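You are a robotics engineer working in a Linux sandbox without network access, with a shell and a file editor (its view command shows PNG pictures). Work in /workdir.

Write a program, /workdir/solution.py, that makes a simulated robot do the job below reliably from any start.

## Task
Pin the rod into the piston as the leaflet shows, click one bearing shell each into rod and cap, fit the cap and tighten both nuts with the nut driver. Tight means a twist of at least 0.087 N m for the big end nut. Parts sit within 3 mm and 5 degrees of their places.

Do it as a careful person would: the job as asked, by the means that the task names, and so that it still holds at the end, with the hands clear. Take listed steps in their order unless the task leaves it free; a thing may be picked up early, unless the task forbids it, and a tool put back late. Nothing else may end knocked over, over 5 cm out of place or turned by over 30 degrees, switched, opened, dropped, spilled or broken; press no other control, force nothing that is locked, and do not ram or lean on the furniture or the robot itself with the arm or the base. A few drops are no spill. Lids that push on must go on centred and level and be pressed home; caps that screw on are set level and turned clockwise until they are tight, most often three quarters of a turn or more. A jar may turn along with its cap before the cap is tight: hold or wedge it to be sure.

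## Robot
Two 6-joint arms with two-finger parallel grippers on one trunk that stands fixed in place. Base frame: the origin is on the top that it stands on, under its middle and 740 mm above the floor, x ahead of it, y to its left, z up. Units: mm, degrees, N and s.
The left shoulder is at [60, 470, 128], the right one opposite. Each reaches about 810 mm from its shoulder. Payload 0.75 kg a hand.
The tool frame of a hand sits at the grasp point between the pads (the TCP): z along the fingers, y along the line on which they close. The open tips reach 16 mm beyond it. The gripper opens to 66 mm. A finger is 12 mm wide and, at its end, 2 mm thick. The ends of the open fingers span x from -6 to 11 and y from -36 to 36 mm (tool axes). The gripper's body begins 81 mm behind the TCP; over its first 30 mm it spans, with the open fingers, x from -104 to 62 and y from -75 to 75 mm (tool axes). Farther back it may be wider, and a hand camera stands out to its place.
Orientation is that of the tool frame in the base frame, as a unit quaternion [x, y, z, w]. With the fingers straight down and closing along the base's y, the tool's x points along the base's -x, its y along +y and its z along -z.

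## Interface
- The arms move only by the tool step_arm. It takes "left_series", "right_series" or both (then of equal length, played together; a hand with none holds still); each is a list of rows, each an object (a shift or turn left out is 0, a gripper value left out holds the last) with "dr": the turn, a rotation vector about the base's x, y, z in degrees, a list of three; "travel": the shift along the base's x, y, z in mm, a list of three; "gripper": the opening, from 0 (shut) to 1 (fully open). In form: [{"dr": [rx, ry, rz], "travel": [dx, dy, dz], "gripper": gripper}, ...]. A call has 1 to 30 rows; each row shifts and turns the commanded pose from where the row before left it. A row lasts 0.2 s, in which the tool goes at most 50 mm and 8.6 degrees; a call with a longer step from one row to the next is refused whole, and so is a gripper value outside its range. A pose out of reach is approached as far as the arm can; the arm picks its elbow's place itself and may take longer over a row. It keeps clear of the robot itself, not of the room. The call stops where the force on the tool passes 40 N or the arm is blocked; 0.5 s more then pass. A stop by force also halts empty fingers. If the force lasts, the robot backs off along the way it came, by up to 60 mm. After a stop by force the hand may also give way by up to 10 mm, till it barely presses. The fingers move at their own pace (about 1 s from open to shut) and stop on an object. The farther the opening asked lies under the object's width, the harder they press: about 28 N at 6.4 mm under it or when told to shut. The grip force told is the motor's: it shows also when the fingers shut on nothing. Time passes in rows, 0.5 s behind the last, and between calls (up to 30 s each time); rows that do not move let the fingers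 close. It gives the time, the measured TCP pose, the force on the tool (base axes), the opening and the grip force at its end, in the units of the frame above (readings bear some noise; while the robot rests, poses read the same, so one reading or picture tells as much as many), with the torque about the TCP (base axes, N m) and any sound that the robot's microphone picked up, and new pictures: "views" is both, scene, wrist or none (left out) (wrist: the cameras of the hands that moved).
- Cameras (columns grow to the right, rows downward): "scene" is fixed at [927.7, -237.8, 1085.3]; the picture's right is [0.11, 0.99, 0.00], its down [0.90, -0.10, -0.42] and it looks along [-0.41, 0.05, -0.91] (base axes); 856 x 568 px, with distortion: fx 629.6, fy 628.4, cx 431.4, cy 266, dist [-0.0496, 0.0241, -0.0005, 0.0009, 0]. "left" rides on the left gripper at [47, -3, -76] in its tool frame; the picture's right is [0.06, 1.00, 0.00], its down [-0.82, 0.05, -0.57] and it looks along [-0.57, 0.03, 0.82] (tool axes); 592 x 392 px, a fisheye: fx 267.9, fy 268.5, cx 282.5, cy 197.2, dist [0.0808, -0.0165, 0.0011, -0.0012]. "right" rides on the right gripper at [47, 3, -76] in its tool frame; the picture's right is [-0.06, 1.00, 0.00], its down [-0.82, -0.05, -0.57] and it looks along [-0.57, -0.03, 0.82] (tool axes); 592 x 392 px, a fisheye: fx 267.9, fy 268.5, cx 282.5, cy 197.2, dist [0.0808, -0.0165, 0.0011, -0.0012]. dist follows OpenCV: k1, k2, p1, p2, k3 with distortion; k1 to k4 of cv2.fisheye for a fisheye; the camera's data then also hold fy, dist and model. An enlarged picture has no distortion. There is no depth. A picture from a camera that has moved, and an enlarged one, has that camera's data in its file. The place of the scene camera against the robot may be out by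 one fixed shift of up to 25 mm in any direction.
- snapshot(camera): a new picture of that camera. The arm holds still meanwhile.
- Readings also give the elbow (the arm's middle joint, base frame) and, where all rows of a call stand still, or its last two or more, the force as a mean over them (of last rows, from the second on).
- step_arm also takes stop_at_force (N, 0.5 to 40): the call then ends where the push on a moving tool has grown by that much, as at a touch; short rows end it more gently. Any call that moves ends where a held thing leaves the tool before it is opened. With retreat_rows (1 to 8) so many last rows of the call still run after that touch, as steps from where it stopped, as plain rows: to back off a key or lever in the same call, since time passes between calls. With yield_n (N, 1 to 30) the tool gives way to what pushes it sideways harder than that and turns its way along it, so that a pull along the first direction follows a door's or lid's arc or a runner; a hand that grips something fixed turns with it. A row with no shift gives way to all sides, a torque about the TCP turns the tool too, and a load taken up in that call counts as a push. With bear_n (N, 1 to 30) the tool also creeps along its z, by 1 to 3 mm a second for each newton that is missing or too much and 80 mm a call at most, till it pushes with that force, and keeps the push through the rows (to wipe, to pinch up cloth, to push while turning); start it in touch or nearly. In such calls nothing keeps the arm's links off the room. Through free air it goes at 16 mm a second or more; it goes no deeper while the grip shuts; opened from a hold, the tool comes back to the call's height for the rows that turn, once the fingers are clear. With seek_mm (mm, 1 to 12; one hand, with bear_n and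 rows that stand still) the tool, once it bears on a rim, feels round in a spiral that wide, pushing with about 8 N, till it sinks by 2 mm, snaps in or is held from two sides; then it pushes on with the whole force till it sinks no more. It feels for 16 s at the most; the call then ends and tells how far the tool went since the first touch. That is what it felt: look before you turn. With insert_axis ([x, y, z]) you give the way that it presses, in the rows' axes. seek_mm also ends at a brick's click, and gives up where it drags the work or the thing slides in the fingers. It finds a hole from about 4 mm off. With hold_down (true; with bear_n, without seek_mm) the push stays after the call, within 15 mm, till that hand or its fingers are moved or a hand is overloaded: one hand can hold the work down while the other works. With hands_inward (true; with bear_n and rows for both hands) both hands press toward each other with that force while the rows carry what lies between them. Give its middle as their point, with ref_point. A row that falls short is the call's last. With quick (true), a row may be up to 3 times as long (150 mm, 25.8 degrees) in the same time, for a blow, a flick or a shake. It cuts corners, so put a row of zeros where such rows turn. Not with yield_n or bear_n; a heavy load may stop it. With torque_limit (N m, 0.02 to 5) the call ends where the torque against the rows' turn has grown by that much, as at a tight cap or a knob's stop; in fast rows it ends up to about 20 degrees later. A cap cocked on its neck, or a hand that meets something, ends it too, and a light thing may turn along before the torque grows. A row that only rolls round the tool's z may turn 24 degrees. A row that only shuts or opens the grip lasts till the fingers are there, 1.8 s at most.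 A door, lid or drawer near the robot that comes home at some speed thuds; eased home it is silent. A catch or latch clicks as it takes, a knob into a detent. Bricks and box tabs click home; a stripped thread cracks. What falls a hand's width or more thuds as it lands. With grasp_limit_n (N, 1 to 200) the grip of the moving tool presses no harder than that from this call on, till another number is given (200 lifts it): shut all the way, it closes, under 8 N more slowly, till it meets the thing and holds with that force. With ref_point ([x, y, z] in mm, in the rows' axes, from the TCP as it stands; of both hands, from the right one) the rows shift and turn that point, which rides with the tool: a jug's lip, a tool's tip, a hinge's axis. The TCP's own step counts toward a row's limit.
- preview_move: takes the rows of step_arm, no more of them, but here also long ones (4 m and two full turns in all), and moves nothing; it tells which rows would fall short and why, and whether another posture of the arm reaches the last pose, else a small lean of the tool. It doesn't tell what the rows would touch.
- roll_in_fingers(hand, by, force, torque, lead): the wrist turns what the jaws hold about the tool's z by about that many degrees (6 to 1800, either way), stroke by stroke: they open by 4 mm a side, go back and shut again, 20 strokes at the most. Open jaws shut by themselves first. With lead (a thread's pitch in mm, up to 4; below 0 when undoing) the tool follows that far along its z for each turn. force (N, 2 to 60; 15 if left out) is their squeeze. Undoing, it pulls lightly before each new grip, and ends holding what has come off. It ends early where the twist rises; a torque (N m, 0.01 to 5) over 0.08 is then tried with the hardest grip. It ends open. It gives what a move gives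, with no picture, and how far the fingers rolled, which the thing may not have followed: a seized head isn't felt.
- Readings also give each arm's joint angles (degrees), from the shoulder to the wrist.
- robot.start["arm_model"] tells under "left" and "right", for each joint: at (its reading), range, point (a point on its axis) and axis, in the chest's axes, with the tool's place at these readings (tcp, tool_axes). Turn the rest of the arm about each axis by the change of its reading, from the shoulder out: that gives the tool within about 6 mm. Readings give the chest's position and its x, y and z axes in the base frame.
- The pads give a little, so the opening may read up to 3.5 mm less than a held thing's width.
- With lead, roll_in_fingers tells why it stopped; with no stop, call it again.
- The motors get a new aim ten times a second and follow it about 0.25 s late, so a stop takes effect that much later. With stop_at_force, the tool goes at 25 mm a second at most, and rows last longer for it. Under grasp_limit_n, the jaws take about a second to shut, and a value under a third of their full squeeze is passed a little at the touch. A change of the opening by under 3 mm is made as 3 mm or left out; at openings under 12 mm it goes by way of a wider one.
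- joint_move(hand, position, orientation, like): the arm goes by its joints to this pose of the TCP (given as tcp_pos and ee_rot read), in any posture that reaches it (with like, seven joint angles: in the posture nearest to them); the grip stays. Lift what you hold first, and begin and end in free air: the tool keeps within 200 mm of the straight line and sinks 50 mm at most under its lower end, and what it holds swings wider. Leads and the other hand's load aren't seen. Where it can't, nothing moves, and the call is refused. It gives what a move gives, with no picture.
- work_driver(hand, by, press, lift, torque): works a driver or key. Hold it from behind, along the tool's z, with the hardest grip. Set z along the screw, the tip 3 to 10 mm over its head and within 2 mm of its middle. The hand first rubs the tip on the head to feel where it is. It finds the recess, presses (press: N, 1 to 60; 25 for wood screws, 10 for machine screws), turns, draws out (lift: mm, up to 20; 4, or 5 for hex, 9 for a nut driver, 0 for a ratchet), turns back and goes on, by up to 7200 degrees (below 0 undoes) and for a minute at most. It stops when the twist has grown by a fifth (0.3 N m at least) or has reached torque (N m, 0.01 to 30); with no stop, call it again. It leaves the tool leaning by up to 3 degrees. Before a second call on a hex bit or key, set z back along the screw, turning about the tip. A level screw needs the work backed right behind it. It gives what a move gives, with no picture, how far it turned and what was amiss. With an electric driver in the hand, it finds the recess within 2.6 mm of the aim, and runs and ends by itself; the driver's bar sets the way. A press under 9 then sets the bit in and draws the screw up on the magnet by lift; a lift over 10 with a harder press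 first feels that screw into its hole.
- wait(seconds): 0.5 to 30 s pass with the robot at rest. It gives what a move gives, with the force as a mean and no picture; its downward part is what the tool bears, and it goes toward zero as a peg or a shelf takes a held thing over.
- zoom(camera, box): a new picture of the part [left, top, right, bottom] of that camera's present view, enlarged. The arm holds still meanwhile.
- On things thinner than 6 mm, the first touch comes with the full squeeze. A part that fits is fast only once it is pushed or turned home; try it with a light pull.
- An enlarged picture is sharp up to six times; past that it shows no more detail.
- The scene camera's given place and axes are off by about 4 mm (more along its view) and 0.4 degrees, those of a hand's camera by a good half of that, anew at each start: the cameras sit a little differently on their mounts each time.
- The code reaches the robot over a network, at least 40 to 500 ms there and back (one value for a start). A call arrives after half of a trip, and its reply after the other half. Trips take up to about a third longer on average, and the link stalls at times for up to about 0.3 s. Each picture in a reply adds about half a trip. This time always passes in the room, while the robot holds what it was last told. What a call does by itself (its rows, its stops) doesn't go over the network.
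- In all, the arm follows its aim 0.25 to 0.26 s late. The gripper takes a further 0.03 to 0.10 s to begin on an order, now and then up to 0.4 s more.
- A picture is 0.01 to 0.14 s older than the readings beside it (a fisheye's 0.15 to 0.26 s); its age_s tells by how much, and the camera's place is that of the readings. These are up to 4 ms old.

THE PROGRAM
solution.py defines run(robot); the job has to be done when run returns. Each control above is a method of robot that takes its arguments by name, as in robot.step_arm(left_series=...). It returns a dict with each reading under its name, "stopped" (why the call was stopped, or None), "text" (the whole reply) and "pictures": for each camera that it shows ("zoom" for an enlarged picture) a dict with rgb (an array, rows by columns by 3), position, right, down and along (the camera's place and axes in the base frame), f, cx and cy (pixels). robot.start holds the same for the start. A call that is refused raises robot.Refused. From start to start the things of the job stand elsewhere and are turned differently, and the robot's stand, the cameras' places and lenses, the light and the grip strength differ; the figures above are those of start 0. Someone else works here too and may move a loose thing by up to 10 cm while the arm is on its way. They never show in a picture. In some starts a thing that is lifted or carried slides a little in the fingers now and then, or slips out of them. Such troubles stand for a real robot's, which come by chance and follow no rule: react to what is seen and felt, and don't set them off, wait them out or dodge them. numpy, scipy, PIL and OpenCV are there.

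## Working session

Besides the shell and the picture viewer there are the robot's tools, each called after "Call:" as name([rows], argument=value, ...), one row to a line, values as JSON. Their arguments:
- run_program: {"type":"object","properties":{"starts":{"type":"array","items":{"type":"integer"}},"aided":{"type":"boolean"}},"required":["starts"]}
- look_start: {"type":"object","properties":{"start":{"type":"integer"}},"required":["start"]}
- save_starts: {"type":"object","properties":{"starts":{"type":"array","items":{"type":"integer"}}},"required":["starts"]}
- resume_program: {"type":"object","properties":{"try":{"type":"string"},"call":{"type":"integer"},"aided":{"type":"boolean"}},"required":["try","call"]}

Start 0 reads:
t: 0.0
left_tcp_pos: [305.5, 176.2, 238.1]
left_ee_rot: [0.002, 1.0, 0.005, -0.005]
left_ft_force: [-0.4, -0.4, -0.8]
left_moment: [-0.02, -0.02, -0.03]
left_finger_gap: 66.0
left_gripper_force: 0.0
left_joint angles: [50.0, 5.1, 0.0, 81.8, 0.1, 93.9, 49.8]
left_elbow: [114.8, 404.0, 422.1]
right_tcp_pos: [337.4, -706.6, 273.8]
right_ee_rot: [0.002, 1.0, 0.009, -0.011]
right_ft_force: [0.0, 0.4, -1.3]
right_moment: [-0.03, -0.02, -0.02]
right_finger_gap: 66.0
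right_gripper_force: 0.0
right_joint angles: [-40.4, 2.8, 0.0, 77.8, -0.1, 101.0, -40.2]
right_elbow: [116.9, -518.0, 425.3]
chest position: [-0.2, -0.1, 128.3]
chest axes: [[1.0, 0.0, 0.0], [0.0, 1.0, 0.0], [0.0, 0.0, 1.0]]
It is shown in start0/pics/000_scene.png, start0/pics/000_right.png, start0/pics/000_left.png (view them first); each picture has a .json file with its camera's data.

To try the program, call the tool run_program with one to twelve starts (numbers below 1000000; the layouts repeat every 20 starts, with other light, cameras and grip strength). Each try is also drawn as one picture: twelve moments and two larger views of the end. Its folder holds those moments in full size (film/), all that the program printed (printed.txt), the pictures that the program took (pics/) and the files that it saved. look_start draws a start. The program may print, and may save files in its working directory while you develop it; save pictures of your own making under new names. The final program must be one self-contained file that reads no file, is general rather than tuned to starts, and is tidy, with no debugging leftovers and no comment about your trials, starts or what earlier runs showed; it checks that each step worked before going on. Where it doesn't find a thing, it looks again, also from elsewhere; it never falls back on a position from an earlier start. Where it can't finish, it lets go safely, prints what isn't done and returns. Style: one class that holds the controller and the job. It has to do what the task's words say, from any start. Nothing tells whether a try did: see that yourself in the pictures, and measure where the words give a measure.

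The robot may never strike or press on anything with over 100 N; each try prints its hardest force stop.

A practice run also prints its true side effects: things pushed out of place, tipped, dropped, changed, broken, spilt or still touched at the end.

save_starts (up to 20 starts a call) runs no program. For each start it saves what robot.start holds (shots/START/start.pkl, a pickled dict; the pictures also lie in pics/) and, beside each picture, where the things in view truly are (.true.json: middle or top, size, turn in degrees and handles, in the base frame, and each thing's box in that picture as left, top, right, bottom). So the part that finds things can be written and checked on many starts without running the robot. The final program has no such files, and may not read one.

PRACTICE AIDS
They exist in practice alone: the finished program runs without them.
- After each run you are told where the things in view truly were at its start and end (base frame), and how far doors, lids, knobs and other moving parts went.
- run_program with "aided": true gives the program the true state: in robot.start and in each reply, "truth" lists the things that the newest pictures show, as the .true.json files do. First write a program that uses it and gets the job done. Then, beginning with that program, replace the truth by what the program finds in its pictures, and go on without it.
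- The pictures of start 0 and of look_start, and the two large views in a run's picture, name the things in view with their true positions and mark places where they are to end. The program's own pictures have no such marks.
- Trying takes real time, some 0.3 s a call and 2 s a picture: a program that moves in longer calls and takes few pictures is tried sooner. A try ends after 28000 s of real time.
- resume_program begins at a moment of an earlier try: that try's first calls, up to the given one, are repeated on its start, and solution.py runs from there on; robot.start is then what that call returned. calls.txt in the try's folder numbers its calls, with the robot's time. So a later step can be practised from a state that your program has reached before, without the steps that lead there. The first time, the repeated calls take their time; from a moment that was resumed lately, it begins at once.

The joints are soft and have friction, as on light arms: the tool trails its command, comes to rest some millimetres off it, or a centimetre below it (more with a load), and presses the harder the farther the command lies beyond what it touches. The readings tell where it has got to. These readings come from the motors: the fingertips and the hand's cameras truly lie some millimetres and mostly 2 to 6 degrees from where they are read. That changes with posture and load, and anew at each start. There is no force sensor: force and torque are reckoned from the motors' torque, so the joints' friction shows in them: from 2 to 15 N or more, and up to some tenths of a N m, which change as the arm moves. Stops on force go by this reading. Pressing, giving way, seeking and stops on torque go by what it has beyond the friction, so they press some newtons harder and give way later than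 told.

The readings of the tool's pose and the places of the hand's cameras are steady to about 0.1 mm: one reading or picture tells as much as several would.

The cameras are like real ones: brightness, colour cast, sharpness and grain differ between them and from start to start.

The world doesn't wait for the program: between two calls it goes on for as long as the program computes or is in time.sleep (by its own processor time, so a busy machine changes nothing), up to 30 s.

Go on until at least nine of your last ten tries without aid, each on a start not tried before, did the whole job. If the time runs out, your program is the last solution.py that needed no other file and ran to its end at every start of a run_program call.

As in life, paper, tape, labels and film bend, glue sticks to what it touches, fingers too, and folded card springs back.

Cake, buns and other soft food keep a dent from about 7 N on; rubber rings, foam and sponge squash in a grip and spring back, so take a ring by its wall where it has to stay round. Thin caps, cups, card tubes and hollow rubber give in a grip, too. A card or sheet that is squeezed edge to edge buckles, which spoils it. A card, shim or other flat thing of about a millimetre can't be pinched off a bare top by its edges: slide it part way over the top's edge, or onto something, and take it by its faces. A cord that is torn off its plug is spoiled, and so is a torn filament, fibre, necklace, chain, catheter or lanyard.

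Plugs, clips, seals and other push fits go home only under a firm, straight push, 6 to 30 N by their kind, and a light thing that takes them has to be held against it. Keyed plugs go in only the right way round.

```bash
cd /workdir; ls -laR . | head -50; nproc; free -g; python3 -V; pip list 2>/dev/null | head -50
```

```text
.:
total 16
drwxr-xr-x  4 agent agent 4096 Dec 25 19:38 .
drwxr-xr-x 22 root  root  4096 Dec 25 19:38 ..
drwxr-xr-x  2 agent agent 4096 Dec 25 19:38 pics
drwxr-xr-x  3 agent agent 4096 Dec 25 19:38 start0

./pics:
total 8
drwxr-xr-x 2 agent agent 4096 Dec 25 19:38 .
drwxr-xr-x 4 agent agent 4096 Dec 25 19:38 ..

./start0:
total 12
drwxr-xr-x 3 agent agent 4096 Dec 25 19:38 .
drwxr-xr-x 4 agent agent 4096 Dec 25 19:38 ..
drwxr-xr-x 2 agent agent 4096 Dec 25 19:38 pics

./start0/pics:
total 1284
drwxr-xr-x 2 agent agent   4096 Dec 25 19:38 .
drwxr-xr-x 3 agent agent   4096 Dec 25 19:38 ..
-rw-r--r-- 1 agent agent    272 Jan  1  1970 000_left.json
-rw-r--r-- 1 agent agent 312681 Jan  1  1970 000_left.png
-rw-r--r-- 1 agent agent    274 Jan  1  1970 000_right.json
-rw-r--r-- 1 agent agent 264965 Jan  1  1970 000_right.png
-rw-r--r-- 1 agent agent    275 Jan  1  1970 000_scene.json
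-rw-r--r-- 1 agent agent 709504 Jan  1  1970 000_scene.png
2
               total        used        free      shared  buff/cache   available
Mem:               3           0           3           0           0           3
Swap:              0           0           0
Python 3.13.15
```

View /workdir/start0/pics/000_scene.png

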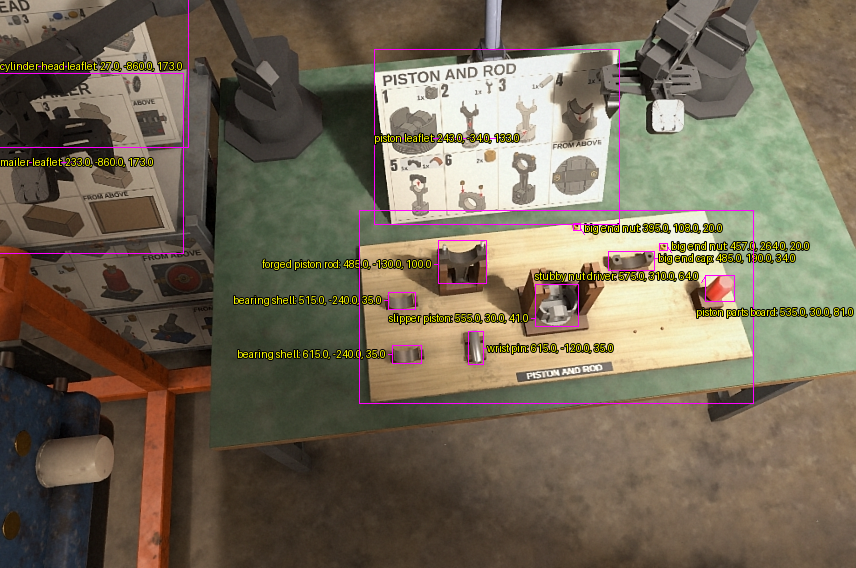

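View /workdir/start0/pics/000_right.png

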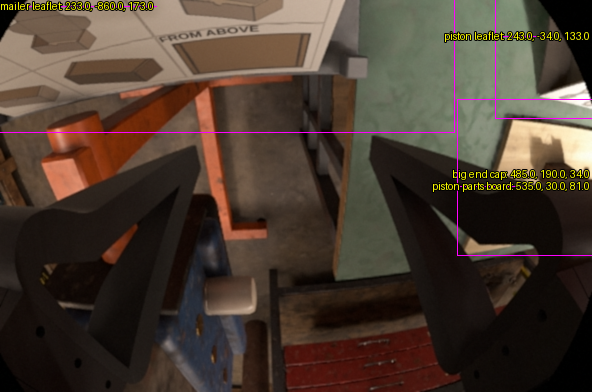

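View /workdir/start0/pics/000_left.png

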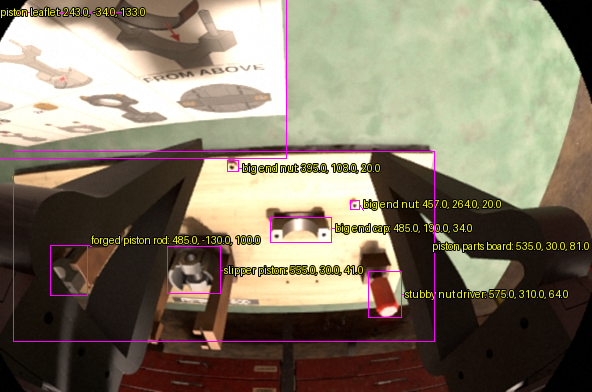

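Call:
save_starts(starts=[0,1,2,3,4,5,6,7,8,9,10,11,12,13,14,15,16,17,18,19])

```text
shots/0: start.pkl, pics/000_scene.true.json, pics/000_right.true.json, pics/000_left.true.json
shots/1: start.pkl, pics/000_scene.true.json, pics/000_right.true.json, pics/000_left.true.json
shots/2: start.pkl, pics/000_scene.true.json, pics/000_right.true.json, pics/000_left.true.json
shots/3: start.pkl, pics/000_scene.true.json, pics/000_right.true.json, pics/000_left.true.json
shots/4: start.pkl, pics/000_scene.true.json, pics/000_right.true.json, pics/000_left.true.json
shots/5: start.pkl, pics/000_scene.true.json, pics/000_right.true.json, pics/000_left.true.json
shots/6: start.pkl, pics/000_scene.true.json, pics/000_right.true.json, pics/000_left.true.json
shots/7: start.pkl, pics/000_scene.true.json, pics/000_right.true.json, pics/000_left.true.json
shots/8: start.pkl, pics/000_scene.true.json, pics/000_right.true.json, pics/000_left.true.json
shots/9: start.pkl, pics/000_scene.true.json, pics/000_right.true.json, pics/000_left.true.json
shots/10: start.pkl, pics/000_scene.true.json, pics/000_right.true.json, pics/000_left.true.json
shots/11: start.pkl, pics/000_scene.true.json, pics/000_right.true.json, pics/000_left.true.json
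shots/12: start.pkl, pics/000_scene.true.json, pics/000_right.true.json, pics/000_left.true.json
shots/13: start.pkl, pics/000_scene.true.json, pics/000_right.true.json, pics/000_left.true.json
shots/14: start.pkl, pics/000_scene.true.json, pics/000_right.true.json, pics/000_left.true.json
shots/15: start.pkl, pics/000_scene.true.json, pics/000_right.true.json, pics/000_left.true.json
shots/16: start.pkl, pics/000_scene.true.json, pics/000_right.true.json, pics/000_left.true.json
shots/17: start.pkl, pics/000_scene.true.json, pics/000_right.true.json, pics/000_left.true.json
shots/18: start.pkl, pics/000_scene.true.json, pics/000_right.true.json, pics/000_left.true.json
shots/19: start.pkl, pics/000_scene.true.json, pics/000_right.true.json, pics/000_left.true.json
```

```bash
cd /workdir; ls shots/0 shots/0/pics; cat shots/0/pics/000_scene.true.json; echo; python3 -c "
import pickle
s=pickle.load(open('shots/0/start.pkl','rb'))
for k,v in s.items():
    if k=='pictures':
        for c,p in v.items(): print(c,{kk:(vv if kk!='rgb' else vv.shape) for kk,vv in p.items()})
    else: print(k,':',v)
"
```

```text
shots/0:
pics
start.pkl

shots/0/pics:
000_left.json
000_left.png
000_left.true.json
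000_right.json
000_right.png
000_right.true.json
000_scene.json
000_scene.png
000_scene.true.json
{"time_s": 0.0, "things": [{"name": "forged piston rod", "centre": [485.0, -130.0, 100.0], "size": [78.0, 20.0, 166.0], "yaw": 90.0, "tilt": 0, "foot_top_z": [16.0, 183.0], "box": [438, 240, 486, 283]}, {"name": "wrist pin", "centre": [615.0, -120.0, 35.0], "size": [18.0, 18.0, 56.0], "yaw": 90.0, "tilt": 90, "foot_top_z": [26.0, 44.0], "box": [468, 331, 483, 364]}, {"name": "big end cap", "centre": [485.0, 190.0, 34.0], "size": [78.0, 20.0, 29.0], "yaw": 90.0, "tilt": 0, "foot_top_z": [19.0, 48.0], "box": [608, 251, 654, 270]}, {"name": "bearing shell", "centre": [615.0, -240.0, 35.0], "size": [47.0, 21.0, 23.0], "yaw": 90.0, "tilt": 0, "foot_top_z": [23.0, 47.0], "box": [392, 345, 421, 363]}, {"name": "bearing shell", "centre": [515.0, -240.0, 35.0], "size": [47.0, 21.0, 23.0], "yaw": 90.0, "tilt": 0, "foot_top_z": [23.0, 47.0], "box": [388, 292, 415, 309]}, {"name": "big end nut", "centre": [395.0, 108.0, 20.0], "size": [10.0, 12.0, 9.0], "yaw": 117.0, "tilt": 0, "foot_top_z": [15.0, 24.0], "box": [573, 223, 580, 230]}, {"name": "big end nut", "centre": [457.0, 264.0, 20.0], "size": [10.0, 12.0, 9.0], "yaw": -54.0, "tilt": 0, "foot_top_z": [15.0, 24.0], "box": [659, 243, 667, 250]}, {"name": "mailer leaflet", "centre": [233.0, -860.0, 173.0], "size": [420.0, 193.0, 265.0], "yaw": 90.0, "tilt": 0, "foot_top_z": [40.0, 305.0], "box": [-27, 73, 183, 253]}, {"name": "piston leaflet", "centre": [243.0, -34.0, 133.0], "size": [420.0, 193.0, 265.0], "yaw": 90.0, "tilt": 0, "foot_top_z": [0.0, 265.0], "box": [374, 49, 619, 224]}, {"name": "stubby nut driver", "centre": [575.0, 310.0, 64.0], "size": [28.0, 32.0, 98.0], "yaw": 90.0, "tilt": 0, "foot_top_z": [15.0, 113.0], "box": [705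, 275, 734, 301]}, {"name": "piston parts board", "centre": [535.0, 30.0, 81.0], "size": [680.0, 300.0, 161.0], "yaw": 90.0, "tilt": 0, "foot_top_z": [0.0, 161.0], "box": [359, 210, 753, 403]}, {"name": "slipper piston", "centre": [555.0, 30.0, 41.0], "size": [72.0, 71.0, 52.0], "yaw": 90.0, "tilt": 0, "foot_top_z": [15.0, 67.0], "box": [535, 284, 578, 326]}, {"name": "cylinder head leaflet", "centre": [27.0, -860.0, 173.0], "size": [420.0, 193.0, 265.0], "yaw": 90.0, "tilt": 0, "foot_top_z": [40.0, 305.0], "box": [-27, -16, 188, 147]}]}
stopped : None
text : t: 0.0
left_tcp_pos: [305.5, 176.2, 238.1]
left_ee_rot: [0.002, 1.0, 0.005, -0.005]
left_ft_force: [-0.4, -0.4, -0.8]
left_moment: [-0.02, -0.02, -0.03]
left_finger_gap: 66.0
left_gripper_force: 0.0
left_joint angles: [50.0, 5.1, 0.0, 81.8, 0.1, 93.9, 49.8]
left_elbow: [114.8, 404.0, 422.1]
right_tcp_pos: [337.4, -706.6, 273.8]
right_ee_rot: [0.002, 1.0, 0.009, -0.011]
right_ft_force: [0.0, 0.4, -1.3]
right_moment: [-0.03, -0.02, -0.02]
right_finger_gap: 66.0
right_gripper_force: 0.0
right_joint angles: [-40.4, 2.8, 0.0, 77.8, -0.1, 101.0, -40.2]
right_elbow: [116.9, -518.0, 425.3]
chest position: [-0.2, -0.1, 128.3]
chest axes: [[1.0, 0.0, 0.0], [0.0, 1.0, 0.0], [0.0, 0.0, 1.0]]
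t : 0.0
left_tcp_pos : [305.5, 176.2, 238.1]
left_ee_rot : [0.002, 1.0, 0.005, -0.005]
left_ft_force : [-0.4, -0.4, -0.8]
left_moment : [-0.02, -0.02, -0.03]
left_finger_gap : 66.0
left_gripper_force : 0.0
left_joint angles : [50.0, 5.1, 0.0, 81.8, 0.1, 93.9, 49.8]
left_elbow : [114.8, 404.0, 422.1]
right_tcp_pos : [337.4, -706.6, 273.8]
right_ee_rot : [0.002, 1.0, 0.009, -0.011]
right_ft_force : [0.0, 0.4, -1.3]
right_moment : [-0.03, -0.02, -0.02]
right_finger_gap : 66.0
right_gripper_force : 0.0
right_joint angles : [-40.4, 2.8, 0.0, 77.8, -0.1, 101.0, -40.2]
right_elbow : [116.9, -518.0, 425.3]
chest position : [-0.2, -0.1, 128.3]
chest axes : [[1.0, 0.0, 0.0], [0.0, 1.0, 0.0], [0.0, 0.0, 1.0]]
scene {'position': array([ 927.7, -237.8, 1085.3]), 'right': array([0.1099, 0.9939, 0.    ]), 'down': array([ 0.9032, -0.0999, -0.4174]), 'along': array([-0.4149,  0.0459, -0.9087]), 'f': 629.6, 'cx': 431.4, 'cy': 266.0, 'fy': 628.4, 'dist': array([-0.0496,  0.0241, -0.0005,  0.0009,  0.    ]), 'model': 'radial', 'age_s': 0.044, 'rgb': (568, 856, 3)}
right {'position': array([ 292.1, -704.6,  350.9]), 'right': array([0.0656, 0.9977, 0.0147]), 'down': array([ 0.8301, -0.0627,  0.5542]), 'along': array([ 0.5538, -0.0242, -0.8322]), 'f': 267.9, 'cx': 282.5, 'cy': 197.2, 'fy': 268.5, 'dist': array([ 0.0808, -0.0165,  0.0011, -0.0012]), 'model': 'fisheye', 'age_s': 0.214, 'rgb': (392, 592, 3)}
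left {'position': array([258.9, 172.7, 314.1]), 'right': array([-0.0548,  0.9985,  0.0088]), 'down': array([0.8236, 0.0402, 0.5658]), 'along': array([ 0.5646,  0.0382, -0.8245]), 'f': 267.9, 'cx': 282.5, 'cy': 197.2, 'fy': 268.5, 'dist': array([ 0.0808, -0.0165,  0.0011, -0.0012]), 'model': 'fisheye', 'age_s': 0.183, 'rgb': (392, 592, 3)}
arm_model : {'left': {'at': [50.02, 5.11, 0.0, 81.79, 0.15, 93.95, 49.77], 'range': [[-175.0, 175.0], [-104.0, 70.0], [0.0, 0.0], [2.0, 178.0], [-175.0, 175.0], [-105.0, 126.0], [-175.0, 175.0]], 'point': [[60.0, 470.0, -48.0], [60.0, 470.0, 0.0], [60.0, 470.0, 0.0], [115.3, 404.1, 293.5], [243.6, 251.0, 304.3], [307.8, 174.5, 309.7], [306.6, 175.5, 205.0]], 'axis': [[0.0, 0.0, -1.0], [0.7663, 0.6425, 0.0], [0.0, 0.0, 0.0], [0.7663, 0.6425, 0.0], [-0.6416, 0.7652, -0.054], [0.7664, 0.6424, -0.0026], [0.0115, -0.0097, 0.9999]], 'slides': [False, False, False, False, False, False, False], 'tcp': [305.5, 176.4, 110.0], 'tool_axes': [[-0.9999, 0.0037, 0.0107], [0.0038, 0.9999, 0.0096], [-0.0107, 0.0097, -0.9999]]}, 'right': {'at': [-40.4, 2.82, 0.0, 77.82, -0.11, 101.05, -40.23], 'range': [[-175.0, 175.0], [-104.0, 70.0], [0.0, 0.0], [2.0, 178.0], [-175.0, 175.0], [-105.0, 126.0], [-175.0, 175.0]], 'point': [[60.0, -470.0, -48.0], [60.0, -470.0, 0.0], [60.0, -470.0, 0.0], [116.5, -518.1, 296.7], [266.8, -646.0, 329.3], [342.0, -709.9, 345.5], [339.5, -708.1, 240.8]], 'axis': [[0.0, 0.0, 1.0], [0.6481, 0.7616, 0.0], [0.0, 0.0, 0.0], [0.6481, 0.7616, 0.0], [0.7514, -0.6395, 0.1626], [0.6483, 0.7614, -0.0019], [-0.0236, 0.0177, -0.9996]], 'slides': [False, False, False, False, False, False, False], 'tcp': [337.3, -706.4, 145.9], 'tool_axes': [[-0.9997, 0.0039, 0.0229], [0.0043, 0.9998, 0.0176], [-0.0228, 0.0177, -0.9996]]}}
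```

View /workdir/shots/0/pics/000_scene.png

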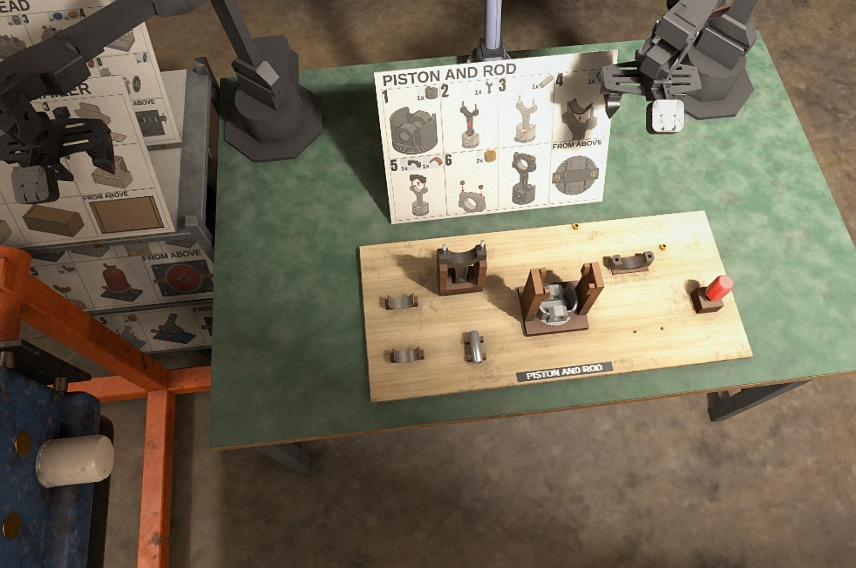

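```bash
cd /workdir; cat > lay.py <<'E'
import json,pickle,numpy as np
from PIL import Image
for i in range(20):
    t=json.load(open(f'shots/{i}/pics/000_scene.true.json'))['things']
    s=pickle.load(open(f'shots/{i}/start.pkl','rb'))
    b=[x for x in t if x['name']=='piston parts board'][0]
    print(i,'board',b['centre'],b['yaw'],b['size'],b['foot_top_z'],'L',s['left_tcp_pos'],'R',s['right_tcp_pos'],'cam',s['pictures']['scene']['position'],s['pictures']['scene']['f'], s['chest position'], s['arm_model']['left']['point'][1])
    a=np.radians(b['yaw']-90); R=np.array([[np.cos(a),-np.sin(a)],[np.sin(a),np.cos(a)]])
    out=[]
    for x in sorted(t,key=lambda x:x['name']):
        if x is b: continue
        p=R.T@(np.array(x['centre'][:2])-b['centre'][:2])
        out.append(f"{x['name'][-10:]}({p[0]:.0f},{p[1]:.0f},{x['centre'][2]:.0f};{x['yaw']-b['yaw']:.0f})")
    print('    ',' '.join(out))
ims=[Image.open(f'shots/{i}/pics/000_scene.png') for i in range(20)]
for k in range(2):
    W=Image.new('RGB',(640*3,425*4))
    for j,im in enumerate(ims[k*10:k*10+10]):
        W.paste(im.resize((640,425)),((j%3)*640,(j//3)*425))
    W.save(f'pics/all{k}.png')
E
python3 lay.py
```

```text
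0 board [535.0, 30.0, 81.0] 90.0 [680.0, 300.0, 161.0] [0.0, 161.0] L [305.5, 176.2, 238.1] R [337.4, -706.6, 273.8] cam [ 927.7 -237.8 1085.3] 629.6 [-0.2, -0.1, 128.3] [60.0, 470.0, 0.0]
     ring shell(80,-270,35;0) ring shell(-20,-270,35;0) ig end cap(-50,160,34;0) ig end nut(-140,78,20;27) ig end nut(-78,234,20;-144) ad leaflet(-508,-890,173;0) piston rod(-50,-160,100;0) er leaflet(-302,-890,173;0) on leaflet(-292,-64,133;0) per piston(20,0,41;0) nut driver(40,280,64;0) wrist pin(80,-150,35;0)
1 board [535.0, 30.0, 81.0] 90.0 [680.0, 300.0, 161.0] [0.0, 161.0] L [319.8, 148.7, 237.4] R [323.3, -721.0, 228.7] cam [1149.   709.1  972.6] 763.8 [-0.0, 0.1, 128.0] [60.0, 470.0, 0.0]
     ring shell(80,-270,35;0) ring shell(-20,-270,35;0) ig end cap(-50,160,34;0) ig end nut(-114,42,20;-147) ig end nut(-78,94,20;-160) ad leaflet(-507,-890,173;0) piston rod(-50,-160,100;0) er leaflet(-301,-890,173;0) on leaflet(-279,118,133;-3) per piston(20,0,41;0) nut driver(40,280,64;0) wrist pin(80,-150,35;0)Traceback (most recent call last):
  File "/workdir/lay.py", line 6, in <module>
    b=[x for x in t if x['name']=='piston parts board'][0]
      ~~~~~~~~~~~~~~~~~~~~~~~~~~~~~~~~~~~~~~~~~~~~~~~~~^^^
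IndexError: list index out of range
```

View /workdir/pics/all0.png

```text
The path /workdir/pics/all0.png does not exist. Please provide a valid path.
```

```bash
cd /workdir; cat > lay.py <<'E'
import json,pickle,numpy as np
from PIL import Image
for i in range(20):
    t=[]
    for c in ('scene','left','right'):
        for x in json.load(open(f'shots/{i}/pics/000_{c}.true.json'))['things']:
            if not any(y['name']==x['name'] and y['centre']==x['centre'] for y in t): x['cam']=c; t.append(x)
    s=pickle.load(open(f'shots/{i}/start.pkl','rb'))
    b=[x for x in t if x['name']=='slipper piston'][0]
    print(i,'piston',b['centre'],b['yaw'],'L',s['left_tcp_pos'],'R',s['right_tcp_pos'],'cam',s['pictures']['scene']['position'],s['pictures']['scene']['f'], s['chest position'])
    a=np.radians(b['yaw']-90); R=np.array([[np.cos(a),-np.sin(a)],[np.sin(a),np.cos(a)]])
    out=[]
    for x in sorted(t,key=lambda x:x['name']):
        if x is b: continue
        p=R.T@(np.array(x['centre'][:2])-b['centre'][:2])
        out.append(f"{x['name'][-10:]}{'' if x['cam']=='scene' else '*'}({p[0]:.0f},{p[1]:.0f},{x['centre'][2]:.0f};{x['yaw']-b['yaw']:.0f})")
    print('    ',' '.join(out))
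ims=[Image.open(f'shots/{i}/pics/000_scene.png') for i in range(20)]
for k in range(2):
    W=Image.new('RGB',(640*3,425*4))
    for j,im in enumerate(ims[k*10:k*10+10]):
        W.paste(im.resize((640,425)),((j%3)*640,(j//3)*425))
    W.save(f'pics/all{k}.png')
E
python3 lay.py
```

```text
0 piston [555.0, 30.0, 41.0] 90.0 L [305.5, 176.2, 238.1] R [337.4, -706.6, 273.8] cam [ 927.7 -237.8 1085.3] 629.6 [-0.2, -0.1, 128.3]
     ring shell(60,-270,35;0) ring shell(-40,-270,35;0) ig end cap(-70,160,34;0) ig end nut(-160,78,20;27) ig end nut(-98,234,20;-144) ad leaflet(-528,-890,173;0) piston rod(-70,-160,100;0) er leaflet(-322,-890,173;0) on leaflet(-312,-64,133;0) arts board(-20,0,81;0) nut driver(20,280,64;0) wrist pin(60,-150,35;0)
1 piston [555.0, 30.0, 41.0] 90.0 L [319.8, 148.7, 237.4] R [323.3, -721.0, 228.7] cam [1149.   709.1  972.6] 763.8 [-0.0, 0.1, 128.0]
     ring shell(60,-270,35;0) ring shell(-40,-270,35;0) ig end cap(-70,160,34;0) ig end nut(-134,42,20;-147) ig end nut(-98,94,20;-160) ad leaflet(-527,-890,173;0) piston rod(-70,-160,100;0) er leaflet(-321,-890,173;0) on leaflet(-299,118,133;-3) arts board(-20,0,81;0) nut driver(20,280,64;0) wrist pin(60,-150,35;0)Traceback (most recent call last):
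  File "/workdir/lay.py", line 9, in <module>
    b=[x for x in t if x['name']=='slipper piston'][0]
      ~~~~~~~~~~~~~~~~~~~~~~~~~~~~~~~~~~~~~~~~~~~~~^^^
IndexError: list index out of range
```

View /workdir/pics/all0.png

```text
The path /workdir/pics/all0.png does not exist. Please provide a valid path.
```

```bash
cd /workdir; cat shots/2/pics/000_scene.true.json; echo; for i in $(seq 0 19); do python3 -c "
import json
print($i, sorted(x['name'] for x in json.load(open('shots/$i/pics/000_scene.true.json'))['things']))"; done
```

```text
{"time_s": 0.0, "things": [{"name": "forged piston rod", "centre": [485.0, -130.0, 100.0], "size": [78.0, 20.0, 166.0], "yaw": 90.0, "tilt": 0, "foot_top_z": [16.0, 183.0], "box": [475, 236, 526, 272]}, {"name": "wrist pin", "centre": [615.0, -120.0, 35.0], "size": [18.0, 18.0, 56.0], "yaw": 90.0, "tilt": 90, "foot_top_z": [26.0, 44.0], "box": [478, 321, 494, 354]}, {"name": "big end cap", "centre": [485.0, 190.0, 34.0], "size": [78.0, 20.0, 29.0], "yaw": 90.0, "tilt": 0, "foot_top_z": [19.0, 48.0], "box": [649, 293, 699, 315]}, {"name": "bearing shell", "centre": [615.0, -240.0, 35.0], "size": [47.0, 21.0, 23.0], "yaw": 90.0, "tilt": 0, "foot_top_z": [23.0, 47.0], "box": [403, 313, 433, 331]}, {"name": "bearing shell", "centre": [515.0, -240.0, 35.0], "size": [47.0, 21.0, 23.0], "yaw": 90.0, "tilt": 0, "foot_top_z": [23.0, 47.0], "box": [417, 259, 445, 276]}, {"name": "big end nut", "centre": [568.0, 195.0, 20.0], "size": [10.0, 12.0, 9.0], "yaw": 159.0, "tilt": 0, "foot_top_z": [15.0, 24.0], "box": [663, 348, 671, 355]}, {"name": "big end nut", "centre": [492.0, 128.0, 20.0], "size": [10.0, 12.0, 9.0], "yaw": 19.0, "tilt": 0, "foot_top_z": [15.0, 24.0], "box": [632, 299, 640, 306]}, {"name": "mailer leaflet", "centre": [233.0,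 -860.0, 173.0], "size": [420.0, 193.0, 265.0], "yaw": 90.0, "tilt": 0, "foot_top_z": [40.0, 305.0], "box": [-9, -42, 268, 128]}, {"name": "cylinder head leaflet", "centre": [27.0, -860.0, 173.0], "size": [420.0, 193.0, 265.0], "yaw": 90.0, "tilt": 0, "foot_top_z": [40.0, 305.0], "box": [220, -42, 294, 32]}]}
0 ['bearing shell', 'bearing shell', 'big end cap', 'big end nut', 'big end nut', 'cylinder head leaflet', 'forged piston rod', 'mailer leaflet', 'piston leaflet', 'piston parts board', 'slipper piston', 'stubby nut driver', 'wrist pin']
1 ['bearing shell', 'bearing shell', 'big end cap', 'big end nut', 'big end nut', 'cylinder head leaflet', 'forged piston rod', 'mailer leaflet', 'piston leaflet', 'piston parts board', 'slipper piston', 'stubby nut driver', 'wrist pin']
2 ['bearing shell', 'bearing shell', 'big end cap', 'big end nut', 'big end nut', 'cylinder head leaflet', 'forged piston rod', 'mailer leaflet', 'wrist pin']
3 ['bearing shell', 'bearing shell', 'big end cap', 'big end nut', 'big end nut', 'cylinder head leaflet', 'forged piston rod', 'mailer leaflet', 'piston leaflet', 'piston parts board', 'slipper piston', 'stubby nut driver', 'wrist pin']
4 ['bearing shell', 'bearing shell', 'big end cap', 'big end nut', 'big end nut', 'forged piston rod', 'mailer leaflet', 'piston leaflet', 'piston parts board', 'slipper piston', 'stubby nut driver', 'wrist pin']
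5 ['bearing shell', 'bearing shell', 'big end cap', 'big end nut', 'big end nut', 'cylinder head leaflet', 'forged piston rod', 'mailer leaflet', 'piston leaflet', 'piston parts board', 'slipper piston', 'stubby nut driver', 'wrist pin']
6 ['bearing shell', 'bearing shell', 'big end cap', 'big end nut', 'big end nut', 'forged piston rod', 'piston leaflet', 'piston parts board', 'slipper piston', 'stubby nut driver', 'wrist pin']
7 ['bearing shell', 'bearing shell', 'big end cap', 'big end nut', 'big end nut', 'cylinder head leaflet', 'forged piston rod', 'mailer leaflet', 'piston leaflet', 'piston parts board', 'slipper piston', 'stubby nut driver', 'wrist pin']
8 ['bearing shell', 'bearing shell', 'big end cap', 'big end nut', 'big end nut', 'cylinder head leaflet', 'forged piston rod', 'mailer leaflet', 'piston leaflet', 'piston parts board', 'slipper piston', 'stubby nut driver', 'wrist pin']
9 ['bearing shell', 'bearing shell', 'big end cap', 'big end nut', 'big end nut', 'cylinder head leaflet', 'forged piston rod', 'mailer leaflet', 'piston leaflet', 'piston parts board', 'slipper piston', 'stubby nut driver', 'wrist pin']
10 ['bearing shell', 'bearing shell', 'big end cap', 'big end nut', 'big end nut', 'forged piston rod', 'piston leaflet', 'piston parts board', 'slipper piston', 'stubby nut driver', 'wrist pin']
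11 ['bearing shell', 'bearing shell', 'big end cap', 'big end nut', 'big end nut', 'forged piston rod', 'piston leaflet', 'piston parts board', 'slipper piston', 'stubby nut driver', 'wrist pin']
12 ['bearing shell', 'bearing shell', 'big end cap', 'big end nut', 'big end nut', 'forged piston rod', 'piston leaflet', 'piston parts board', 'slipper piston', 'stubby nut driver', 'wrist pin']
13 ['bearing shell', 'bearing shell', 'big end cap', 'big end nut', 'big end nut', 'forged piston rod', 'piston leaflet', 'piston parts board', 'slipper piston', 'stubby nut driver', 'wrist pin']
14 ['bearing shell', 'bearing shell', 'big end cap', 'big end nut', 'big end nut', 'cylinder head leaflet', 'forged piston rod', 'mailer leaflet', 'piston leaflet', 'piston parts board', 'slipper piston', 'stubby nut driver', 'wrist pin']
15 ['bearing shell', 'bearing shell', 'big end cap', 'big end nut', 'big end nut', 'cylinder head leaflet', 'forged piston rod', 'mailer leaflet', 'piston leaflet', 'piston parts board', 'slipper piston', 'stubby nut driver', 'wrist pin']
16 ['bearing shell', 'bearing shell', 'big end cap', 'big end nut', 'big end nut', 'forged piston rod', 'piston leaflet', 'piston parts board', 'slipper piston', 'stubby nut driver', 'wrist pin']
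17 ['bearing shell', 'bearing shell', 'big end cap', 'big end nut', 'big end nut', 'forged piston rod', 'mailer leaflet', 'piston leaflet', 'piston parts board', 'slipper piston', 'stubby nut driver', 'wrist pin']
18 ['bearing shell', 'bearing shell', 'big end cap', 'big end nut', 'big end nut', 'cylinder head leaflet', 'forged piston rod', 'mailer leaflet', 'piston leaflet', 'piston parts board', 'slipper piston', 'stubby nut driver', 'wrist pin']
19 ['bearing shell', 'bearing shell', 'big end cap', 'big end nut', 'big end nut', 'cylinder head leaflet', 'forged piston rod', 'mailer leaflet', 'piston leaflet', 'piston parts board', 'slipper piston', 'stubby nut driver', 'wrist pin']
```

View /workdir/shots/2/pics/000_scene.png

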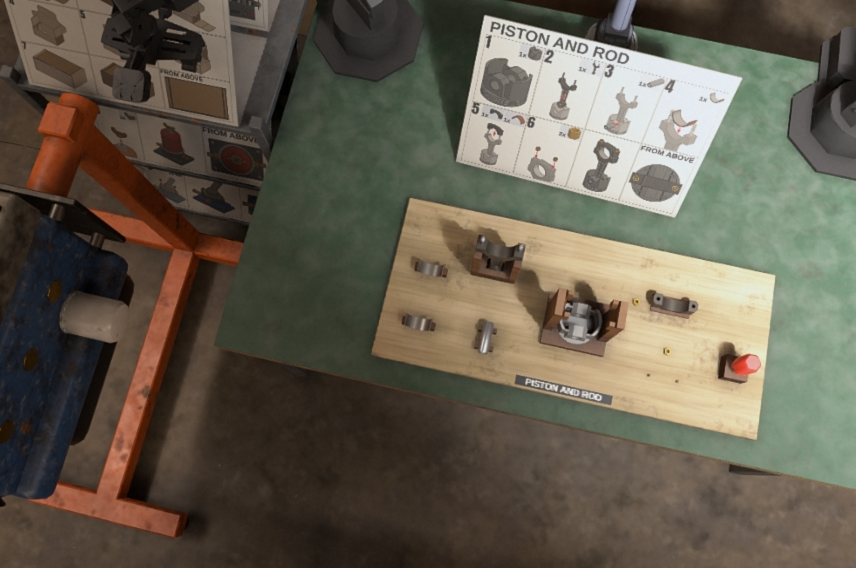

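```bash
cd /workdir; cat > lay.py <<'E'
import json,pickle,numpy as np
from PIL import Image
for i in range(20):
    t=[]
    for c in ('scene','left','right'):
        for x in json.load(open(f'shots/{i}/pics/000_{c}.true.json'))['things']:
            if not any(y['name']==x['name'] and y['centre']==x['centre'] for y in t): x['cam']=c; t.append(x)
    s=pickle.load(open(f'shots/{i}/start.pkl','rb'))
    print(i,'L',s['left_tcp_pos'],'R',s['right_tcp_pos'],'cam',s['pictures']['scene']['position'],s['pictures']['scene']['f'], s['chest position'],s['pictures']['left']['f'],s['pictures']['left']['rgb'].shape,s['pictures']['scene']['rgb'].shape)
    out=[]
    for x in sorted(t,key=lambda x:x['name']):
        if 'mailer' in x['name'] or 'cylinder' in x['name']: continue
        p=x['centre']
        out.append(f"{x['name'][-6:]}({p[0]:.0f},{p[1]:.0f},{p[2]:.0f};{x['yaw']:.0f})")
    print('    ',' '.join(out))
ims=[Image.open(f'shots/{i}/pics/000_scene.png') for i in range(20)]
for k in range(2):
    W=Image.new('RGB',(640*3,425*4))
    for j,im in enumerate(ims[k*10:k*10+10]):
        W.paste(im.resize((640,425)),((j%3)*640,(j//3)*425))
    W.save(f'pics/all{k}.png')
E
python3 lay.py
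```

```text
0 L [305.5, 176.2, 238.1] R [337.4, -706.6, 273.8] cam [ 927.7 -237.8 1085.3] 629.6 [-0.2, -0.1, 128.3] 267.9 (392, 592, 3) (568, 856, 3)
      shell(615,-240,35;90)  shell(515,-240,35;90) nd cap(485,190,34;90) nd nut(395,108,20;117) nd nut(457,264,20;-54) on rod(485,-130,100;90) eaflet(243,-34,133;90)  board(535,30,81;90) piston(555,30,41;90) driver(575,310,64;90) st pin(615,-120,35;90)
1 L [319.8, 148.7, 237.4] R [323.3, -721.0, 228.7] cam [1149.   709.1  972.6] 763.8 [-0.0, 0.1, 128.0] 267.9 (392, 592, 3) (568, 856, 3)
      shell(615,-240,35;90)  shell(515,-240,35;90) nd cap(485,190,34;90) nd nut(421,72,20;-57) nd nut(457,124,20;-70) on rod(485,-130,100;90) eaflet(256,148,133;87)  board(535,30,81;90) piston(555,30,41;90) driver(575,310,64;90) st pin(615,-120,35;90)
2 L [327.3, 715.6, 227.6] R [323.3, -720.2, 227.7] cam [ 850.8 -152.3 1333.2] 763.8 [-0.0, 0.0, 128.0] 267.9 (392, 592, 3) (568, 856, 3)
      shell(615,-240,35;90)  shell(515,-240,35;90) nd cap(485,190,34;90) nd nut(568,195,20;159) nd nut(492,128,20;19) on rod(485,-130,100;90) st pin(615,-120,35;90)
3 L [306.3, 176.4, 295.1] R [333.4, -709.1, 227.6] cam [ 762.2 -478.3 1089.7] 672.5 [-0.3, -0.0, 128.0] 267.9 (392, 592, 3) (568, 856, 3)
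      shell(615,-240,35;90)  shell(515,-240,35;90) nd cap(485,190,34;90) nd nut(391,171,20;81) nd nut(421,230,20;-148) on rod(485,-130,100;90) eaflet(223,-9,133;77)  board(535,30,81;90) piston(555,30,41;90) driver(575,310,64;90) st pin(615,-120,35;90)
4 L [319.8, 149.8, 283.9] R [329.3, -713.8, 228.9] cam [759.4 405.7 976.7] 677.0 [-0.0, 0.1, 128.0] 267.9 (392, 592, 3) (568, 856, 3)
      shell(615,-240,35;90)  shell(515,-240,35;90) nd cap(485,190,34;90) nd nut(423,219,20;-119) nd nut(568,191,20;-89) on rod(485,-130,100;90) eaflet(206,124,133;101)  board(535,30,81;90) piston(555,30,41;90) driver(575,310,64;90) st pin(615,-120,35;90)
5 L [332.4, 117.0, 237.0] R [303.1, -740.9, 251.6] cam [ 850.7 -327.8 1131.3] 655.8 [-0.0, 0.1, 127.9] 267.9 (392, 592, 3) (568, 856, 3)
      shell(565,-290,35;90)  shell(465,-290,35;90) nd cap(435,140,34;90) nd nut(554,-208,20;14) nd nut(548,139,20;-94) on rod(435,-180,100;90) eaflet(206,44,133;93)  board(485,-20,81;90) piston(505,-20,41;90) driver(525,260,64;90) st pin(565,-170,35;90)
6 L [340.3, 90.6, 236.4] R [308.5, -172.0, 293.4] cam [727.7  22.8 943.6] 595.9 [-0.1, 0.2, 127.9] 267.9 (392, 592, 3) (568, 856, 3)
      shell(615,-240,35;90)  shell(515,-240,35;90) nd cap(485,190,34;90) nd nut(523,273,20;137) nd nut(420,-43,20;40) on rod(485,-130,100;90) eaflet(231,-62,133;95)  board(535,30,81;90) piston(555,30,41;90) driver(575,310,64;90) st pin(615,-120,35;90)
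7 L [333.9, 111.2, 236.8] R [321.6, -722.3, 229.6] cam [1403.4  848.6 1274.2] 763.8 [-0.1, -0.1, 127.8] 267.9 (392, 592, 3) (568, 856, 3)
      shell(615,-240,35;90)  shell(515,-240,35;90) nd cap(485,190,34;90) nd nut(523,-93,20;108) nd nut(419,111,20;164) on rod(485,-130,100;90) eaflet(245,112,133;92)  board(535,30,81;90) piston(555,30,41;90) driver(575,310,64;90) st pin(615,-120,35;90)
8 L [329.8, 124.8, 237.4] R [322.2, -721.4, 229.1] cam [917.7 646.4 477.8] 763.8 [0.0, -0.1, 128.0] 267.9 (392, 592, 3) (568, 856, 3)
      shell(615,-240,35;90)  shell(515,-240,35;90) nd cap(485,190,34;90) nd nut(493,260,20;-132) nd nut(458,118,20;-163) on rod(485,-130,100;90) eaflet(198,94,133;94)  board(535,30,81;90) piston(555,30,41;90) driver(575,310,64;90) st pin(615,-120,35;90)
9 L [337.6, 100.9, 236.8] R [304.3, -740.3, 269.7] cam [ 930.5 -307.5 1074.6] 676.2 [-0.0, 0.1, 128.0] 267.9 (392, 592, 3) (568, 856, 3)
      shell(615,-290,35;90)  shell(515,-290,35;90) nd cap(485,140,34;90) nd nut(439,-3,20;-80) nd nut(434,139,20;-79) on rod(485,-180,100;90) eaflet(212,-110,133;91)  board(535,-20,81;90) piston(555,-20,41;90) driver(575,260,64;90) st pin(615,-170,35;90)
10 L [288.0, 18.1, 236.9] R [417.0, -392.8, 237.8] cam [ 705.3 -139.5  930.8] 623.0 [-0.1, 0.1, 128.0] 267.9 (392, 592, 3) (568, 856, 3)
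      shell(615,-340,35;90)  shell(515,-340,35;90) nd cap(485,90,34;90) nd nut(443,-163,20;-26) nd nut(401,-96,20;-37) on rod(485,-230,100;90) eaflet(247,-87,133;91)  board(535,-70,81;90) piston(555,-70,41;90) driver(575,210,64;90) st pin(615,-220,35;90)
11 L [346.7, 63.9, 235.8] R [355.7, -217.0, 238.0] cam [ 946.1 -497.4  828.5] 752.2 [-0.1, -0.3, 128.0] 267.9 (392, 592, 3) (568, 856, 3)
      shell(565,-340,35;90)  shell(465,-340,35;90) nd cap(435,90,34;90) nd nut(531,128,20;174) nd nut(644,152,5;46) on rod(435,-230,100;90) eaflet(164,-115,133;90)  board(485,-70,81;90) piston(505,-70,41;90) driver(525,210,64;90) st pin(565,-220,35;90)
12 L [336.7, 103.8, 236.3] R [307.2, -173.8, 238.3] cam [ 870.5 -151.6 1263.1] 763.8 [0.1, -0.0, 128.2] 267.9 (392, 592, 3) (568, 856, 3)
      shell(615,-240,35;90)  shell(515,-240,35;90) nd cap(485,190,34;90) nd nut(472,110,20;-58) nd nut(432,-44,20;-137) on rod(485,-130,100;90) eaflet(219,8,133;92)  board(535,30,81;90) piston(555,30,41;90) driver(575,310,64;90) st pin(615,-120,35;90)
13 L [327.2, 130.5, 237.0] R [311.8, -165.2, 237.2] cam [754.4 427.  801.8] 751.3 [-0.0, 0.0, 127.9] 267.9 (392, 592, 3) (568, 856, 3)
      shell(615,-240,35;90)  shell(515,-240,35;90) nd cap(485,190,34;90) nd nut(393,117,20;-2) nd nut(454,106,20;-135) on rod(485,-130,100;90) eaflet(217,35,133;89)  board(535,30,81;90) piston(555,30,41;90) driver(575,310,64;90) st pin(615,-120,35;90)
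14 L [311.9, 165.3, 237.0] R [332.6, -710.8, 229.5] cam [923.1 628.1 554.4] 751.1 [-0.2, 0.1, 127.9] 267.9 (392, 592, 3) (568, 856, 3)
      shell(615,-240,35;90)  shell(515,-240,35;90) nd cap(485,190,34;90) nd nut(470,260,20;-13) nd nut(558,222,20;73) on rod(485,-130,100;90) eaflet(229,101,133;98)  board(535,30,81;90) piston(555,30,41;90) driver(575,310,64;90) st pin(615,-120,35;90)
15 L [345.9, 67.6, 236.6] R [285.5, -755.0, 230.9] cam [ 1281.5 -1006.2  1070.5] 763.8 [-0.1, 0.0, 128.0] 267.9 (392, 592, 3) (568, 856, 3)
      shell(565,-290,35;90)  shell(465,-290,35;90) nd cap(435,140,34;90) nd nut(385,1,20;-99) nd nut(599,-18,20;-78) on rod(435,-180,100;90) eaflet(177,22,133;95)  board(485,-20,81;90) piston(505,-20,41;90) driver(525,260,64;90) st pin(565,-170,35;90)
16 L [349.2, 51.8, 236.1] R [356.2, -216.9, 237.8] cam [ 682.2  337.5 1271. ] 763.8 [0.1, -0.1, 128.0] 267.9 (392, 592, 3) (568, 856, 3)
      shell(605,-159,35;135)  shell(534,-230,35;135) nd cap(209,53,34;135) nd nut(492,-69,20;151) nd nut(542,12,5;-102) on rod(435,-173,100;135) eaflet(187,-276,133;139)  board(357,-25,81;135) piston(371,-11,41;135) driver(187,202,64;135) st pin(520,-74,35;135)
17 L [323.2, 141.8, 267.5] R [337.7, -705.0, 228.2] cam [1010.3 -560.6  982.9] 763.8 [-0.1, -0.1, 128.0] 267.9 (392, 592, 3) (568, 856, 3)
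      shell(615,-240,35;90)  shell(515,-240,35;90) nd cap(485,190,34;90) nd nut(424,-21,20;90) nd nut(504,275,20;11) on rod(485,-130,100;90) eaflet(227,94,133;100)  board(535,30,81;90) piston(555,30,41;90) driver(575,310,64;90) st pin(615,-120,35;90)
18 L [302.3, 182.2, 269.2] R [337.5, -705.4, 268.7] cam [845.9 680.  530.7] 710.7 [-0.0, -0.0, 128.2] 267.9 (392, 592, 3) (568, 856, 3)
      shell(615,-240,35;90)  shell(515,-240,35;90) nd cap(485,190,34;90) nd nut(557,206,20;-40) nd nut(507,275,20;130) on rod(485,-130,100;90) eaflet(212,50,133;100)  board(535,30,81;90) piston(555,30,41;90) driver(575,310,64;90) st pin(615,-120,35;90)
19 L [331.2, 120.2, 237.4] R [306.9, -736.2, 229.0] cam [1086.9  707.9 1522.3] 763.8 [-0.1, 0.1, 127.9] 267.9 (392, 592, 3) (568, 856, 3)
      shell(615,-240,35;90)  shell(515,-240,35;90) nd cap(485,190,34;90) nd nut(570,201,20;-60) nd nut(431,-27,20;-30) on rod(485,-130,100;90) eaflet(228,9,133;98)  board(535,30,81;90) piston(555,30,41;90) driver(575,310,64;90) st pin(615,-120,35;90)
```

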